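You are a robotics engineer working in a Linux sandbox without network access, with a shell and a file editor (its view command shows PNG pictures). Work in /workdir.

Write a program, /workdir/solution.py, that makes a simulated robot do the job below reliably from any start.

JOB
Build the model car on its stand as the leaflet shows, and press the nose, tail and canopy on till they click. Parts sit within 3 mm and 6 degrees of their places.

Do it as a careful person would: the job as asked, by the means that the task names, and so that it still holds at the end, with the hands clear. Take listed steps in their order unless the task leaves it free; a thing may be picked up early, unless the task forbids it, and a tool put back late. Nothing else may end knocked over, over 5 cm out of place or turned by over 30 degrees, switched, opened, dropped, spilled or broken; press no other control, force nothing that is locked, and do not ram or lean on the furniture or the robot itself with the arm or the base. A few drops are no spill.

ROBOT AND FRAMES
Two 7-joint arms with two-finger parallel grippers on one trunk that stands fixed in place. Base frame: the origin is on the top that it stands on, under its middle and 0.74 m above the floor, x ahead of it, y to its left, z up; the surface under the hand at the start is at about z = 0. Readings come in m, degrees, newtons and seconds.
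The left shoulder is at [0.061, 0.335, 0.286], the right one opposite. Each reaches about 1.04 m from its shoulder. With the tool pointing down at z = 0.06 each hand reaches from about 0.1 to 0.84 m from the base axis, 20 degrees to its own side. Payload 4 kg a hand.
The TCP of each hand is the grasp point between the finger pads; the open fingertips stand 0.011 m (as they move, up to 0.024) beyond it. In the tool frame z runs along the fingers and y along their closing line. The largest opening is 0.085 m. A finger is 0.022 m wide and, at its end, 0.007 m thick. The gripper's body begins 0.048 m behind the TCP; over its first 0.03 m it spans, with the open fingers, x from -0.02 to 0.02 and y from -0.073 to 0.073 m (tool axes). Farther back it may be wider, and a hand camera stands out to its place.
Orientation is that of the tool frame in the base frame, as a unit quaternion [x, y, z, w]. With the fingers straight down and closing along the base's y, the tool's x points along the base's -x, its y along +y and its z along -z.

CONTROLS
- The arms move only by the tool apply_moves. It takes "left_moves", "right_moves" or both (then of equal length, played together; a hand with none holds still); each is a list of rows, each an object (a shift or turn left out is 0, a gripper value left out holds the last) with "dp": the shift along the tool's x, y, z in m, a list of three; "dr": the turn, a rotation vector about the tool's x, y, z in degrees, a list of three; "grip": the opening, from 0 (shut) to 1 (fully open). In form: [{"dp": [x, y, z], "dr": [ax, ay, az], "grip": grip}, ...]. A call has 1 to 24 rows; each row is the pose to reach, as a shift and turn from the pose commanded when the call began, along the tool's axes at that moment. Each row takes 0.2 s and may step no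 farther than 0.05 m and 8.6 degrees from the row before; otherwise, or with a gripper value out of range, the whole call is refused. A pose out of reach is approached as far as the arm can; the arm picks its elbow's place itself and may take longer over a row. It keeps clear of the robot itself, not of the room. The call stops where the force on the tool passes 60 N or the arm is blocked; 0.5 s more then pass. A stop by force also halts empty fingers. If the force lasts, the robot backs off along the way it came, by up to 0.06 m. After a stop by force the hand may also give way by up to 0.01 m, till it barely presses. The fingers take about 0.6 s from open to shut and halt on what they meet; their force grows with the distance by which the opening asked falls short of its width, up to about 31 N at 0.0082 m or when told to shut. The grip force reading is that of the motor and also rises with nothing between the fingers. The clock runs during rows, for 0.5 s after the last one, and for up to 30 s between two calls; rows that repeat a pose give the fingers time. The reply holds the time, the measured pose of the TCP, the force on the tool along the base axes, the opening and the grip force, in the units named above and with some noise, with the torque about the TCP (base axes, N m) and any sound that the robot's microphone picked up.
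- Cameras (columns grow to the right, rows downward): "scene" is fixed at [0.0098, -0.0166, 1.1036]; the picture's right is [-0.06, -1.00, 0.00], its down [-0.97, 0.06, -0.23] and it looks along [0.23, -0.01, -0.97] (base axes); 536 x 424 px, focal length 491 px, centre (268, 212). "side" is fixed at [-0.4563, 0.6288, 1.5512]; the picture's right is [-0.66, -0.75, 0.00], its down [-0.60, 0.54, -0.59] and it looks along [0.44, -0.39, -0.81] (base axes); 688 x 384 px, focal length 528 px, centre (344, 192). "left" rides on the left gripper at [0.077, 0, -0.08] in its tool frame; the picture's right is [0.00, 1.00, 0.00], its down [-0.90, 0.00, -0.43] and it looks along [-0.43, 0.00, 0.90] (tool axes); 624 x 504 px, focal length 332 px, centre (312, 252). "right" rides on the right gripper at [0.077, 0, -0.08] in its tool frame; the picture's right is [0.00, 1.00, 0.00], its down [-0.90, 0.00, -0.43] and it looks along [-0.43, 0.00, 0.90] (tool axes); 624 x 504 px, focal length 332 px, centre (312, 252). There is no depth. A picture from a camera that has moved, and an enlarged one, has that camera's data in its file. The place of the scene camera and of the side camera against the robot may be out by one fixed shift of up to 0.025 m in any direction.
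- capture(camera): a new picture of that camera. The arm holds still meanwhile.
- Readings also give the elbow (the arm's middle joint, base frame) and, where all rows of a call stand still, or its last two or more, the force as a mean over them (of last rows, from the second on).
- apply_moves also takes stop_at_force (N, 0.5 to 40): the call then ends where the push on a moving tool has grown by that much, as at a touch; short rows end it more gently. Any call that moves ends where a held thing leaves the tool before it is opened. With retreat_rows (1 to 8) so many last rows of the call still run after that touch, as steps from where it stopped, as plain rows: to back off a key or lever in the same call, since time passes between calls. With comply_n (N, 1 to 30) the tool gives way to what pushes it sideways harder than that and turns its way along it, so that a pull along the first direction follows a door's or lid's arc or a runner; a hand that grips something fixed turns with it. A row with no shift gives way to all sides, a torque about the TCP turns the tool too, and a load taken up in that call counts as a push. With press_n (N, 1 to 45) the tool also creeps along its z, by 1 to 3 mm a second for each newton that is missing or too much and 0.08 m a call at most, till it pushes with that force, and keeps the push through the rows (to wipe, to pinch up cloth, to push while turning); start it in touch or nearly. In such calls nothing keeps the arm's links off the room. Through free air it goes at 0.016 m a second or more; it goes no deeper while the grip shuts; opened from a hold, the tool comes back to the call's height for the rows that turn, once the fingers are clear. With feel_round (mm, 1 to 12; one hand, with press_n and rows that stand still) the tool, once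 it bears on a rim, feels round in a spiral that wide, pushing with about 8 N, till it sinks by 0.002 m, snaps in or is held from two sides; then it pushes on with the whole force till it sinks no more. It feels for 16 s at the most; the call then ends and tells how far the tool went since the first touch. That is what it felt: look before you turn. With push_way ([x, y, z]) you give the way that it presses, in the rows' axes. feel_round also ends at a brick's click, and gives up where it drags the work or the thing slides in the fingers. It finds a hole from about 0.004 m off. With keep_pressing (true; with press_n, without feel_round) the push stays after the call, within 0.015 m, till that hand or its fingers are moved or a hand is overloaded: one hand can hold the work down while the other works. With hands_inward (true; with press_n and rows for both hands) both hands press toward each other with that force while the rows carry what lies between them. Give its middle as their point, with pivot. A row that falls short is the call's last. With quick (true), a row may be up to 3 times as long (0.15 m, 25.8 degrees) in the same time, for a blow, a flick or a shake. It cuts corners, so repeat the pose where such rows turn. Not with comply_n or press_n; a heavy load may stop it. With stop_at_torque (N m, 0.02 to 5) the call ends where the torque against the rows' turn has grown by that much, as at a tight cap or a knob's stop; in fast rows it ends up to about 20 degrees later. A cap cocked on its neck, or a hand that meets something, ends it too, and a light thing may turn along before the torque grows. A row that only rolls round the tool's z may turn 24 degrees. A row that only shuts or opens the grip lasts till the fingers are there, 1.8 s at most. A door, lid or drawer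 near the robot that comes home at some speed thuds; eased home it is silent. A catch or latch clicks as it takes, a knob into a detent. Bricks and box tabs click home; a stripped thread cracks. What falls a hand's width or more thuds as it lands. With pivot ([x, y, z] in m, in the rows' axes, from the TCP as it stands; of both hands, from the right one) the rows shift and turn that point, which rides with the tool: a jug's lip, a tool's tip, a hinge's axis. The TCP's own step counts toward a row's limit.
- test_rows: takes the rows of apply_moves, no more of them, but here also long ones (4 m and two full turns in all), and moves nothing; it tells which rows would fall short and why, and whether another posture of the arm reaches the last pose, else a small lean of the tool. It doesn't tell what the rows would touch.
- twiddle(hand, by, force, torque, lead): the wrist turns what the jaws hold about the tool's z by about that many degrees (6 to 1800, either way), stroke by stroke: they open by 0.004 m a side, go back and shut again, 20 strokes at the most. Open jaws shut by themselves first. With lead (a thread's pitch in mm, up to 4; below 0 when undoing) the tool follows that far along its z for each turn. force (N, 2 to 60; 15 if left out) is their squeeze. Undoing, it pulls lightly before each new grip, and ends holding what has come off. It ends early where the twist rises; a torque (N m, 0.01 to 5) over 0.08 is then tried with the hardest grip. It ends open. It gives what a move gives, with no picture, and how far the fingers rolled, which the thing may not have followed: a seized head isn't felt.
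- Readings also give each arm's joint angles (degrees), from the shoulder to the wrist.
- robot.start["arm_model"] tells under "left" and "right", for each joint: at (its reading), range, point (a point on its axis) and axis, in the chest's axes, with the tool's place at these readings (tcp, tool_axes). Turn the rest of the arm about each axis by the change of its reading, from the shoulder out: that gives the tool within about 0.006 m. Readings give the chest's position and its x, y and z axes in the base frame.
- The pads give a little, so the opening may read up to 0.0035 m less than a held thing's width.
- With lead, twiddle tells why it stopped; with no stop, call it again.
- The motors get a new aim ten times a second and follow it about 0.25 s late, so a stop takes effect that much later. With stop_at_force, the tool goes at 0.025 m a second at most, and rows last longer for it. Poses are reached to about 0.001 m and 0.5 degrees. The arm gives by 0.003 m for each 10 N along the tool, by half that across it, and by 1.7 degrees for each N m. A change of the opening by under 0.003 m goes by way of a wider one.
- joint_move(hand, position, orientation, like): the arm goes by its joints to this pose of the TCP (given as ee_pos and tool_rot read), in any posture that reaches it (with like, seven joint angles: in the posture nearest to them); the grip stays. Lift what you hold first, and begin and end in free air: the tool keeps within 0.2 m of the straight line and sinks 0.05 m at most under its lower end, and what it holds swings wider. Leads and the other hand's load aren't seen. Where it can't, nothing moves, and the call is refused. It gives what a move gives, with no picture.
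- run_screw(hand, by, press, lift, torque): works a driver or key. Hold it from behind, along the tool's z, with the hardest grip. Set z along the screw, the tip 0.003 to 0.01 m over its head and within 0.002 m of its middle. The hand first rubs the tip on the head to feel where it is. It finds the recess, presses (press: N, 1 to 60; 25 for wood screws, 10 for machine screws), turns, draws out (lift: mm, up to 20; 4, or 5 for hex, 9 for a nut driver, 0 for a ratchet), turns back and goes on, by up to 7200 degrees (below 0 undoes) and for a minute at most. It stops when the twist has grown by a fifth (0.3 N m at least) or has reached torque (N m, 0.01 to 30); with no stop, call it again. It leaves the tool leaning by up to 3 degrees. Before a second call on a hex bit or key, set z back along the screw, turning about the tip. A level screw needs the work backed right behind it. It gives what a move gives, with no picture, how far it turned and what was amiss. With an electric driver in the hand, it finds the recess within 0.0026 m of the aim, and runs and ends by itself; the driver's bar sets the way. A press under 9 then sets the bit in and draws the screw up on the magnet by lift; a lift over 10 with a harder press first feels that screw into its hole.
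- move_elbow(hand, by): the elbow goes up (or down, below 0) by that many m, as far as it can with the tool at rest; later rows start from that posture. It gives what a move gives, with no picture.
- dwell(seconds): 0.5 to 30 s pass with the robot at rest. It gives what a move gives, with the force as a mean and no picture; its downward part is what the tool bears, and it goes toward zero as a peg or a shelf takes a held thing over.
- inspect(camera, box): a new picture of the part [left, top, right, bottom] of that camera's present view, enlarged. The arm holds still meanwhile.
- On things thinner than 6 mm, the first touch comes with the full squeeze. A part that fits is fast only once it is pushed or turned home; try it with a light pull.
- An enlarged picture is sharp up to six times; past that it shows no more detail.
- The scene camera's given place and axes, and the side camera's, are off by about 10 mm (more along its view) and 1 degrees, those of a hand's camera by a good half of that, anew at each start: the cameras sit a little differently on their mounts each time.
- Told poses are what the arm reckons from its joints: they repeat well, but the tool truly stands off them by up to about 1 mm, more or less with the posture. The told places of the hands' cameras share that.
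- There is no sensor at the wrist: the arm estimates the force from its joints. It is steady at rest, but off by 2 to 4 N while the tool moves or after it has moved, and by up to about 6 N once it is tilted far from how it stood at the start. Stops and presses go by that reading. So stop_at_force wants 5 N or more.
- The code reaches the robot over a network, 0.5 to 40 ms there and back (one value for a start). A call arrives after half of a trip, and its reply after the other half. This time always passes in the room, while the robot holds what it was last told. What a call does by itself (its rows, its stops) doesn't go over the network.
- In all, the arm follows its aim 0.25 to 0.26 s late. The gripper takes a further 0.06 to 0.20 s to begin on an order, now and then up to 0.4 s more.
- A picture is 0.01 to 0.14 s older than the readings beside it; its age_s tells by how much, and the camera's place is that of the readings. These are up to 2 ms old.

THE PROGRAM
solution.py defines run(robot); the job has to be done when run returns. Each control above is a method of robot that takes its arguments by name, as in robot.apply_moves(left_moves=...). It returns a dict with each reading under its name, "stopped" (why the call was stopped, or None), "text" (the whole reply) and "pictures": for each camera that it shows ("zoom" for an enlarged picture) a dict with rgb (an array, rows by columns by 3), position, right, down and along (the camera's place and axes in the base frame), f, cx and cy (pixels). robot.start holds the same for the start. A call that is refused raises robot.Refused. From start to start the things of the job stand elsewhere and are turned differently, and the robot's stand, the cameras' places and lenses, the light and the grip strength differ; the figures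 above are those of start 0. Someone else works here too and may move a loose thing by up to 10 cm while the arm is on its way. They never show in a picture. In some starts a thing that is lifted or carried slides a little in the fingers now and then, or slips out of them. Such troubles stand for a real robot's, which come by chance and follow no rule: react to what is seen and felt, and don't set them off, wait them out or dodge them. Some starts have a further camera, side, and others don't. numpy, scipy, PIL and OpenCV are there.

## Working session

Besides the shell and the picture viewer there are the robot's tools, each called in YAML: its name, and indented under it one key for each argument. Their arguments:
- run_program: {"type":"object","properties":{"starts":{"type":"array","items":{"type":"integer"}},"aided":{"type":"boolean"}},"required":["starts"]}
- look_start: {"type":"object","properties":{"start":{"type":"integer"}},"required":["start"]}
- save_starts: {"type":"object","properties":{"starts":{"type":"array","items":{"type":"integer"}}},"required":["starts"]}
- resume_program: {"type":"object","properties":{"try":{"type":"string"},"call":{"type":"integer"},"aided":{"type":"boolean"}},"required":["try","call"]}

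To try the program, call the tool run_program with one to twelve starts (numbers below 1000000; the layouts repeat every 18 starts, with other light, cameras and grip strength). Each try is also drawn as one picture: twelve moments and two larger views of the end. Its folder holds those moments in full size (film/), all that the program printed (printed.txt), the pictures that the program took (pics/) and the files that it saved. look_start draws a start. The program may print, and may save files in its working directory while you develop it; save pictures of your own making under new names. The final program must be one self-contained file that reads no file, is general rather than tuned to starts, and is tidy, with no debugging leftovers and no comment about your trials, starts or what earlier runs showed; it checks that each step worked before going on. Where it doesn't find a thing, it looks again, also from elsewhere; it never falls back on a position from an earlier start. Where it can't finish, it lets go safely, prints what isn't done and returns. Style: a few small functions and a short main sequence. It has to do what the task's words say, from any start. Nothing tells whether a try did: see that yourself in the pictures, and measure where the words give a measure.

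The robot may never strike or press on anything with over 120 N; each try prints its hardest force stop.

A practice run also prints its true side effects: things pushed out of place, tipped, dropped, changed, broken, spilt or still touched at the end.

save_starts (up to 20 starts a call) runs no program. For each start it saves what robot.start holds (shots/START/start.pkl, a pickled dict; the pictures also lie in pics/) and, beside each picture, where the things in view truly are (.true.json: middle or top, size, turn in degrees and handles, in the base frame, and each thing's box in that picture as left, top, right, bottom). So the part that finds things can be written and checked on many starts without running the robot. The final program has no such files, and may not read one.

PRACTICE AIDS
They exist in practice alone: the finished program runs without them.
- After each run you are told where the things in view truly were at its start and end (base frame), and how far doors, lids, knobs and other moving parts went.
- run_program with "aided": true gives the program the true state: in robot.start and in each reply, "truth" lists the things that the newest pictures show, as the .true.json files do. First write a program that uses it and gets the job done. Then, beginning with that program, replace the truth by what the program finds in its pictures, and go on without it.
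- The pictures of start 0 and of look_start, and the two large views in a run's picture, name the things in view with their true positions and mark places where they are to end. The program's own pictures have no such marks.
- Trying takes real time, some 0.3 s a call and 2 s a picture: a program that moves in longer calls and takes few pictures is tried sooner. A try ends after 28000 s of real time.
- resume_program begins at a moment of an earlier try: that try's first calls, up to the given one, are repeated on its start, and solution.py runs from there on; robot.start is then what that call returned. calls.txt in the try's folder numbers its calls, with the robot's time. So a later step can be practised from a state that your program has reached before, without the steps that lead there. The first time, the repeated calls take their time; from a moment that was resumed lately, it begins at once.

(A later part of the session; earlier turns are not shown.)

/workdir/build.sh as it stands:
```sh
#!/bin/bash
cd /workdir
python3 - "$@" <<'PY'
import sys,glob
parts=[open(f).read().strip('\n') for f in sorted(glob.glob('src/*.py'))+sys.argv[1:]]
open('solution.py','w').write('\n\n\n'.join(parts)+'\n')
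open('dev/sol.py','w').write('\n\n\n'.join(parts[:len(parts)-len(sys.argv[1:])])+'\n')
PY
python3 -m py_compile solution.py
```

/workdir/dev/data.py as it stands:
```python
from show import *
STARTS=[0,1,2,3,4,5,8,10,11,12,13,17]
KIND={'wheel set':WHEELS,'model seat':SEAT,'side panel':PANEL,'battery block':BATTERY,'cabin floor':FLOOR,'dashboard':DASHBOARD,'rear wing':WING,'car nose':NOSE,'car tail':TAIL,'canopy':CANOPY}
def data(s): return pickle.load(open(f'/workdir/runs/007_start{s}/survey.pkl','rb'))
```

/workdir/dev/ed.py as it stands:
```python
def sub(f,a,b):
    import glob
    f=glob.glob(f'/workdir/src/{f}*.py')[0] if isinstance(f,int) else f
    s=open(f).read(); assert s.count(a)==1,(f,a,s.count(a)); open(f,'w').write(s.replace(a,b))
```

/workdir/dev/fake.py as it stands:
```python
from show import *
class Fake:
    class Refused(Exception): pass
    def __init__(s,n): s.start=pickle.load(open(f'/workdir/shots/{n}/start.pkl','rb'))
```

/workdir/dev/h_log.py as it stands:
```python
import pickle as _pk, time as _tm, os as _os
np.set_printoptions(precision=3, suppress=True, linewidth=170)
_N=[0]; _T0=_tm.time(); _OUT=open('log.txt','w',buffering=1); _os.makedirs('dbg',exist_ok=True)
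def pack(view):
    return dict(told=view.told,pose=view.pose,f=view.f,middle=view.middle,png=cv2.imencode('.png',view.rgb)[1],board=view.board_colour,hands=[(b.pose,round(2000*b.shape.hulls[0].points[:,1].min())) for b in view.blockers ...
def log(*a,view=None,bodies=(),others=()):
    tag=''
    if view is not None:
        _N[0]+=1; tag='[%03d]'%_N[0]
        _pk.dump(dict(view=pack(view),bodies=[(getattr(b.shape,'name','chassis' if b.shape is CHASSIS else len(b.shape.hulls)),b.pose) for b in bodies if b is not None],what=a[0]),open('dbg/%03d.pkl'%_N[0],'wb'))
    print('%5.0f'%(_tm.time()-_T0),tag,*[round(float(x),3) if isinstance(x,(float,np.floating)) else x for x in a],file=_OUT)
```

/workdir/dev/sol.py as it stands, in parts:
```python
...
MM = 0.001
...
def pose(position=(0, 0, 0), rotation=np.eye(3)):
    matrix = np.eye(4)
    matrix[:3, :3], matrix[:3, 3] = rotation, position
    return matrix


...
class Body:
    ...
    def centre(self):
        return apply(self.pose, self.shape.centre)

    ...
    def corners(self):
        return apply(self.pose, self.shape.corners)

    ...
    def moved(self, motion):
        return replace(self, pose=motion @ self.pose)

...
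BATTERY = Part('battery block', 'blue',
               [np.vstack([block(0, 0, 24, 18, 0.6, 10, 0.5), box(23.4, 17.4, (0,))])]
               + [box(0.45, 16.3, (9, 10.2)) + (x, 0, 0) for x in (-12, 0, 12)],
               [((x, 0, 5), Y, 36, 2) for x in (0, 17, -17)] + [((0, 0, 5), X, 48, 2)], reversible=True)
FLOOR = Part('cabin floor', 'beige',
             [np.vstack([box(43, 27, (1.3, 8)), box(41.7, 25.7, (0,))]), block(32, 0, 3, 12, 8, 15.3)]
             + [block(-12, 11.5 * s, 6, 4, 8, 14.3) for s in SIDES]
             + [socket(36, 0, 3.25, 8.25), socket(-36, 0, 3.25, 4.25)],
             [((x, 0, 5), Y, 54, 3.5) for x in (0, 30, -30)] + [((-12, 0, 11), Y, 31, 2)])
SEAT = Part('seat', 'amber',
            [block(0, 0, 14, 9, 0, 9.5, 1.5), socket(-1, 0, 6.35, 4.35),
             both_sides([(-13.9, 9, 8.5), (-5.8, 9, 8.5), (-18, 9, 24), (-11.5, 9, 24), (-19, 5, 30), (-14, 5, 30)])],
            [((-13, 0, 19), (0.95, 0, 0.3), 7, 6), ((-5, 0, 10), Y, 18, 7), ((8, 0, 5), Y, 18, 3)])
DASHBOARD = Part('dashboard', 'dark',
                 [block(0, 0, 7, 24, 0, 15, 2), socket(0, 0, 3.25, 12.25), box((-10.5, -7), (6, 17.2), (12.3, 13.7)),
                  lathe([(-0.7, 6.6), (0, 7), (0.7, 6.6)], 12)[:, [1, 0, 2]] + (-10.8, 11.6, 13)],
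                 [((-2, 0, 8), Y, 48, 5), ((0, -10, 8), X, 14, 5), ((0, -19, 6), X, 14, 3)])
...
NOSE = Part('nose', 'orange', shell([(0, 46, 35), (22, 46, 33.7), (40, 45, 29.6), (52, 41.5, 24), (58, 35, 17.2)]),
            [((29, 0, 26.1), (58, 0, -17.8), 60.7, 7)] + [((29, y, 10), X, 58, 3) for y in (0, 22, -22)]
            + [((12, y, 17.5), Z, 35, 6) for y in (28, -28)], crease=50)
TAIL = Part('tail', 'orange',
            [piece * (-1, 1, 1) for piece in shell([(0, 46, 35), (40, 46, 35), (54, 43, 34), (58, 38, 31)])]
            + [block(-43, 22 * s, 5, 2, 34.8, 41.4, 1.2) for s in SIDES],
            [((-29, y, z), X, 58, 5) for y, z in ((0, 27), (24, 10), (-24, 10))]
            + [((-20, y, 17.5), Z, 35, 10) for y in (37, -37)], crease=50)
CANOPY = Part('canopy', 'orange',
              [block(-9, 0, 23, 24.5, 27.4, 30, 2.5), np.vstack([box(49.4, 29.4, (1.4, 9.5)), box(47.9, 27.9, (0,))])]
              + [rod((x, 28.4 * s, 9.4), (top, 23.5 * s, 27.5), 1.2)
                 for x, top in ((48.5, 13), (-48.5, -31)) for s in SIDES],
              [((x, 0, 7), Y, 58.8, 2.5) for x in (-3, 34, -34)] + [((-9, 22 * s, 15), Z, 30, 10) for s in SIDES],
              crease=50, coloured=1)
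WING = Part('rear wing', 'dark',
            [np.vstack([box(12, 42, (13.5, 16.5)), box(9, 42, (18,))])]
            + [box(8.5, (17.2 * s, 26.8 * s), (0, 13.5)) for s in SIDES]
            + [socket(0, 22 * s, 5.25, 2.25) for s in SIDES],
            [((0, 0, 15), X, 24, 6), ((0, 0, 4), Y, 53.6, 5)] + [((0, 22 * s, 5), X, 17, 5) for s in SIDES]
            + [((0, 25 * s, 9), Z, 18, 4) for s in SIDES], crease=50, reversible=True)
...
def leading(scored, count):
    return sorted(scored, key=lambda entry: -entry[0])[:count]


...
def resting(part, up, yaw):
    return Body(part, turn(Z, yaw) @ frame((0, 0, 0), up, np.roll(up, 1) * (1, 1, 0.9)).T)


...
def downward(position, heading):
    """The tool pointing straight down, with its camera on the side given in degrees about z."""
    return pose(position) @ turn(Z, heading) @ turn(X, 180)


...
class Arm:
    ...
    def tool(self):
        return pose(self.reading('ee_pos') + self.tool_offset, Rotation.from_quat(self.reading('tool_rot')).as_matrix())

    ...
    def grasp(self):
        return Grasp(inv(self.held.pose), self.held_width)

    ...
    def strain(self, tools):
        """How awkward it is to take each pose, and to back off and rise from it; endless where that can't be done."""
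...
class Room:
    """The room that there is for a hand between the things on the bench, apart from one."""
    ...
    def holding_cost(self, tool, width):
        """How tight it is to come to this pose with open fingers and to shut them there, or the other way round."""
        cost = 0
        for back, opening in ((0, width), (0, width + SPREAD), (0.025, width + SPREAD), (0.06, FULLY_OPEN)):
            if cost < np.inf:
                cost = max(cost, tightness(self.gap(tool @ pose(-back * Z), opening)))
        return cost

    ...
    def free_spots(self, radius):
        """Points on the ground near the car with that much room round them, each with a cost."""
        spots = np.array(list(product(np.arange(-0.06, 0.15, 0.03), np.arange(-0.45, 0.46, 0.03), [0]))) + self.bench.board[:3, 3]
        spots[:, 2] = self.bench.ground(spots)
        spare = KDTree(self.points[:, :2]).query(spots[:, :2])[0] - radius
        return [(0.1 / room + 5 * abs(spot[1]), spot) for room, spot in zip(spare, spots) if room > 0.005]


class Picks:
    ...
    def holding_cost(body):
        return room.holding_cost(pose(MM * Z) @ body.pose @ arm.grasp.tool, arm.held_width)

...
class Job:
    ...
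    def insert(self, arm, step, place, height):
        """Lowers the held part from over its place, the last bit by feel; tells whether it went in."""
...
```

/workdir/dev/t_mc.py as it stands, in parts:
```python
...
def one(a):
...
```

```bash
cd /workdir/dev && (OMP_NUM_THREADS=1 python3 t_plan.py 0 3 8 > /tmp/a.txt & OMP_NUM_THREADS=1 python3 t_plan.py 11 13 17 > /tmp/b.txt; wait; cat /tmp/a.txt /tmp/b.txt); time OMP_NUM_THREADS=1 python3 t_mc.py other 300
```

```text
{'wheel set': 310, 'model seat': 624, 'side panel': 3216, 'battery block': 984, 'cabin floor': 720, 'dashboard': 662, 'rear wing': 922, 'car nose': 1228, 'car tail': 1162, 'canopy': 1170}
0 13s wheel:l15/2 h7.5 | wheel:r15/2 h7.5 | batte:l0/2 h0.5 | cabin:l0/2 h0 | seat:r18/1 h0 | seat:UPl62/3 down1 l18/1 h0 | dashb:r0/1 h0 | side :r0/1 h4.5 | side :HANDl165/5>30/1 down1 r0/1 h5 | nose:l17/4 h0 | tail:r0/1 h6 | canop:l15/8 h4 | rear :r0/1 h0
3 6s wheel:l0/2 h6 | wheel:l33/3 h6.5 | batte:l0/2 h0.5 | cabin:r15/5 h0 | seat:r0/3 h1 | seat:UPl45/7 down1 r18/1 h0 | dashb:r0/1 h0 | side :l0/1 h4.5 | side :l0/1 h5 | nose:r17/4 h0 | tail:r0/1 h6 | canop:l0/2 h4 | rear :r0/1 h0
8 8s wheel:l0/2 h6 | wheel:l30/3 h4.5 | batte:l0/2 h0.5 | cabin:r0/2 h0 | seat:r18/1 h0 | seat:r23/1 h0 | dashb:l15/3 h0 | side :r0/1 h4.5 | side :UPl30/5 down1 l0/1 h5 | nose:UPr15/4 down1 l23/7 h0 | tail:r0/1 h6 | canop:r0/2 h4 | rear :r0/1 h0
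{'wheel set': 310, 'model seat': 624, 'side panel': 3216, 'battery block': 984, 'cabin floor': 720, 'dashboard': 662, 'rear wing': 922, 'car nose': 1228, 'car tail': 1162, 'canopy': 1170}
11 14s wheel:l0/2 h6 | wheel:l0/2 h6 | batte:l0/2 h0.5 | cabin:l0/2 h0 | seat:l0/3 h1 | seat:UPl62/4 down1 r18/1 h0 | dashb:l30/3 h1 | side :r0/1 h4.5 | side :r0/1 h5 | nose:l23/7 h0 | tail:r0/1 h6 | canop:SKEWl47/9 down1 l0/2 h4 | rear :r0/1 h0
13 6s wheel:l0/2 h6 | wheel:r0/2 h6 | batte:l0/2 h0.5 | cabin:r0/2 h0 | seat:r18/1 h0 | seat:UPl48/2 down1 r18/1 h0 | dashb:l0/2 h0 | side :l0/1 h4.5 | side :l30/3 h5.5 | nose:l17/4 h0 | tail:r0/1 h6 | canop:r0/2 h4 | rear :HANDr180/3>45/1 down1 r0/1 h0
17 6s wheel:l0/2 h6 | wheel:l0/2 h6 | batte:l0/2 h0.5 | cabin:l15/4 h0 | seat:l0/3 h1 | seat:UPr62/3 down1 r18/1 h0 | dashb:l0/1 h0 | side :r15/1 h5.5 | side :HANDr90/3>0/2 down1 l0/1 h5 | nose:l23/6 h0 | tail:r0/1 h6 | canop:r15/13 h4 | rear :r0/1 h0
136 8 cabin:NONE!! -0.17 -0.43 [ 0.02  0.   -1.  ] -139
80 3 seat:NONE!! 0.1 -0.48 [-0.39 -0.68 -0.62] 1
140 3 seat:SHIFTr150/11 down-1 SKEWr146/8 down-1 SKEWr146/8 down-1 SKEWr146/8 down-1 SKEWr146/8 down-1 LOOP!! -0.13 -0.33 [-0.36 -0.69 -0.63] -177
258 3 seat:SKEWl133/9 down-1 SKEWl146/8 down-1 SKEWl146/8 down-1 SKEWl146/8 down-1 SKEWl146/8 down-1 LOOP!! -0.07 0.38 [-0.39  0.68 -0.62] -152
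18 3 seat:SKEWl146/8 down-1 SKEWl146/8 down-1 SKEWl146/8 down-1 SKEWl146/8 down-1 SKEWl146/8 down-1 LOOP!! -0.05 0.22 [-0.39  0.68 -0.62] -163
261 0 seat:SKEWl146/8 down-1 SKEWl146/8 down-1 SKEWl146/8 down-1 SKEWl146/8 down-1 SKEWl146/8 down-1 LOOP!! 0.11 0.27 [-0.39  0.68 -0.62] -72
202 8 seat:SKEWl152/10 down-1 SKEWl152/8 down-1 SKEWl152/8 down-1 SKEWl152/8 down-1 SKEWl152/8 down-1 LOOP!! -0.09 -0.06 [-0.39 -0.68 -0.62] -11
198 3 seat:SKEWl152/8 down-1 SKEWl152/8 down-1 SKEWl152/8 down-1 SKEWl152/8 down-1 SKEWl152/8 down-1 LOOP!! 0.13 0.32 [-0.39 -0.68 -0.62] -9
82 8 seat:SKEWl152/8 down-1 SKEWr146/8 down-1 SKEWr146/8 down-1 SKEWr146/8 down-1 SKEWr146/8 down-1 LOOP!! 0.22 0.35 [-0.39  0.68 -0.62] 160
22 8 seat:SKEWl156/10 down-1 SKEWr146/8 down-1 SKEWr146/8 down-1 SKEWr146/8 down-1 SKEWr146/8 down-1 LOOP!! -0.07 -0.3 [-0.39  0.68 -0.62] 42
79 3 seat:SKEWr130/10 down-1 SKEWl146/8 down-1 SKEWl146/8 down-1 SKEWl146/8 down-1 SKEWl146/8 down-1 LOOP!! 0.18 -0.43 [-0.39  0.68 -0.62] 180
201 0 seat:SKEWr142/10 down-1 SKEWr146/8 down-1 SKEWr146/8 down-1 SKEWr146/8 down-1 SKEWr146/8 down-1 LOOP!! 0.08 0.02 [-0.61  0.   -0.79] -81
203 11 seat:SKEWr152/8 down-1 SKEWr152/8 down-1 SKEWr152/8 down-1 SKEWr152/8 down-1 SKEWr152/8 down-1 LOOP!! 0.12 -0.16 [-0.39  0.68 -0.62] -110
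13 of 300 DRAG 6 SKEW 18 Counter({'seat:': 12, 'cabin': 1})
18 22 79 80 82 136 140 198 201 202 203 258 261
real	5m46.769s
user	11m27.475s
sys	0m0.581s
```

```bash
cd /workdir/dev && python3 -c "
from sol import *
np.set_printoptions(precision=2,suppress=True,linewidth=200)
for p in (BATTERY,FLOOR,SEAT,DASHBOARD,NOSE,TAIL,CANOPY,WING): print(p.name,*p.rests)
"
```

```text
battery block [0. 0. 1.] [-0. -0. -1.] [-0.  1. -0.] [ 0. -1.  0.] [1. 0. 0.] [-1. -0. -0.]
cabin floor [-0. -0.  1.] [ 0.02 -0.   -1.  ]
seat [ 0. -1.  0.] [0. 1. 0.] [-0.61  0.   -0.79] [0.99 0.   0.16] [-0. -0.  1.] [-0.39 -0.68 -0.62] [-0.39  0.68 -0.62]
dashboard [-0.3  -0.   -0.95] [-1.  0.  0.] [-0. -0.  1.] [0.99 0.14 0.04] [0.82 0.   0.58] [ 0. -1.  0.] [0. 1. 0.]
nose [-0.22 -0.   -0.98] [-0. -0.  1.] [1. 0. 0.] [-0.05  1.    0.01] [-0.05 -1.    0.01]
tail [-0. -0.  1.] [-0.16  0.   -0.99] [ 1.  0. -0.] [ 0.68  0.   -0.73] [-1. -0. -0.] [-0.  1.  0.] [-0. -1. -0.]
canopy [0. 0. 1.] [ 0.  0. -1.] [ 0.   -1.    0.02] [-0.    1.    0.02] [-0.   -0.97 -0.26] [ 0.    0.97 -0.26]
rear wing [ 0.  0. -1.] [-0.97  0.    0.25] [ 0.97 -0.    0.25] [0. 0. 1.]
```

```bash
cd /workdir && PYTHONPATH=dev python3 - <<'E'
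from ed import sub
sub(2,"""((-5, 0, 10), Y, 18, 7), ((8, 0, 5), Y, 18, 3)])
""","""((-5, 0, 10), Y, 18, 7), ((8, 0, 5), Y, 18, 3)])
SEAT.rests = [up for up in SEAT.rests if not 0.1 < abs(up[1]) < 0.9]
""")
E
./build.sh dev/h_log.py && cd dev && time OMP_NUM_THREADS=1 python3 t_mc.py other x $(python3 -c "print(*[i for i in range(600) if i//6%10==3])")
```

```text
318 3 seat:NONE!! 0.2 0.26 [ 0. -1.  0.] 127
382 8 seat:NONE!! -0.11 0.03 [ 0.26  0.88 -0.39] 30
21 0 seat:SHIFTl76/3 down0 UPl62/4 down0 UPl62/4 down0 UPl62/4 down0 UPl62/4 down0 LOOP!! 0.12 0.11 [0. 1. 0.] 122
3 of 60 DRAG 6 SKEW 2 Counter({'seat:': 3})
21 318 382
real	0m33.047s
user	1m3.167s
sys	0m0.222s
```

```bash
cd /workdir/dev && cat > /tmp/d21.py <<'E'
import sys; sys.path.insert(0,'/workdir/dev')
import t_mc, t_plan, sol
from t_plan import *
orig=t_plan.plan_set_down
def psd(bench,arms,arm):
    room, part, options = Room(bench), arm.held.shape, []
    spots = room.free_spots(part.radius)
    later = np.minimum(arm.strain([downward(spot, 0) for _, spot in spots]), 15)
    spots = leading(((-cost - strain - 5 * norm(spot - arm.tool[:3, 3]), spot) for (cost, spot), strain in zip(spots, later)), 16)
    print(arm.grasp.tool.round(3), [s.round(2)[:2].tolist() for _,s in spots])
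    for yaw, (merit, spot) in product(range(0, 360, 30), spots):
        body = resting(part, Z, yaw)
        options.append(( - merit, body.moved(pose(spot - (*body.centre[:2], body.corners[:, 2].min())))))
    strains = arm.strain([body.pose for _, body in options] @ arm.grasp.tool)
    hc=np.array([room.holding_cost(pose(MM * Z) @ body.pose @ arm.grasp.tool, arm.held_width) for _,body in options])
    print('strain ok',(strains<np.inf).sum(),'hold ok',(hc<np.inf).sum(),'both',((strains+hc)<np.inf).sum())
    return orig(bench,arms,arm)
t_plan.plan_set_down=psd
print(t_mc.one((21,False)))
E
OMP_NUM_THREADS=1 python3 /tmp/d21.py 2>&1 | head -14
```

```text
[[ 0.291  0.954  0.078 -0.015]
 [ 0.259  0.    -0.966  0.023]
 [-0.921  0.301 -0.247  0.025]
 [ 0.     0.     0.     1.   ]] [[0.42, 0.09], [0.42, 0.06], [0.42, -0.0], [0.42, 0.03], [0.42, -0.03], [0.39, 0.09], [0.42, 0.12], [0.42, -0.06], [0.3, 0.12], [0.42, -0.09], [0.33, 0.12], [0.36, 0.09], [0.33, 0.09], [0.39, 0.12], [0.36, 0.12], [0.27, 0.12]]
strain ok 0 hold ok 0 both 0
[[-0.261 -0.954  0.151 -0.017]
 [-0.5    0.    -0.866  0.021]
 [ 0.826 -0.301 -0.477  0.03 ]
 [ 0.     0.     0.     1.   ]] [[0.42, 0.09], [0.42, 0.06], [0.42, -0.0], [0.42, 0.03], [0.42, -0.03], [0.39, 0.09], [0.42, 0.12], [0.42, -0.06], [0.3, 0.12], [0.42, -0.09], [0.33, 0.12], [0.36, 0.09], [0.33, 0.09], [0.39, 0.12], [0.36, 0.12], [0.27, 0.12]]
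strain ok 28 hold ok 61 both 0
[[-0.261 -0.954  0.151 -0.017]
 [-0.5    0.    -0.866  0.021]
 [ 0.826 -0.301 -0.477  0.03 ]
 [ 0.     0.     0.     1.   ]] [[0.42, 0.09], [0.42, 0.06], [0.42, -0.0], [0.42, 0.03], [0.42, -0.03], [0.39, 0.09], [0.42, 0.12], [0.42, -0.06], [0.3, 0.12], [0.42, -0.09], [0.33, 0.12], [0.36, 0.09], [0.33, 0.09], [0.39, 0.12], [0.36, 0.12], [0.27, 0.12]]
```

```bash
cd /workdir && PYTHONPATH=dev python3 - <<'E'
from ed import sub
sub(7,"""for (cost, spot), strain in zip(spots, later)), 16)
    for up, yaw, (merit, spot) in product(part.rests, range(0, 360, 30), spots):""","""for (cost, spot), strain in zip(spots, later)), 100)
    for up, yaw, (merit, spot) in product(part.rests, range(0, 360, 30), spots[:16] + spots[16::8]):""")
E
./build.sh dev/h_log.py && cd dev && time OMP_NUM_THREADS=1 python3 t_mc.py other x $(python3 -c "print(*[i for i in range(600) if i//6%10 in (3,6)])")
```

```text
318 3 seat:NONE!! 0.2 0.26 [ 0. -1.  0.] 127
382 8 seat:NONE!! -0.11 0.03 [ 0.26  0.88 -0.39] 30
2 of 120 DRAG 7 SKEW 2 Counter({'seat:': 2})
318 382
real	1m28.695s
user	2m53.344s
sys	0m0.212s
```

```bash
cd /workdir && rm -rf src_021 && cp -r src src_021 && ./build.sh dev/h_log.py
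```

```text
(no output)
```

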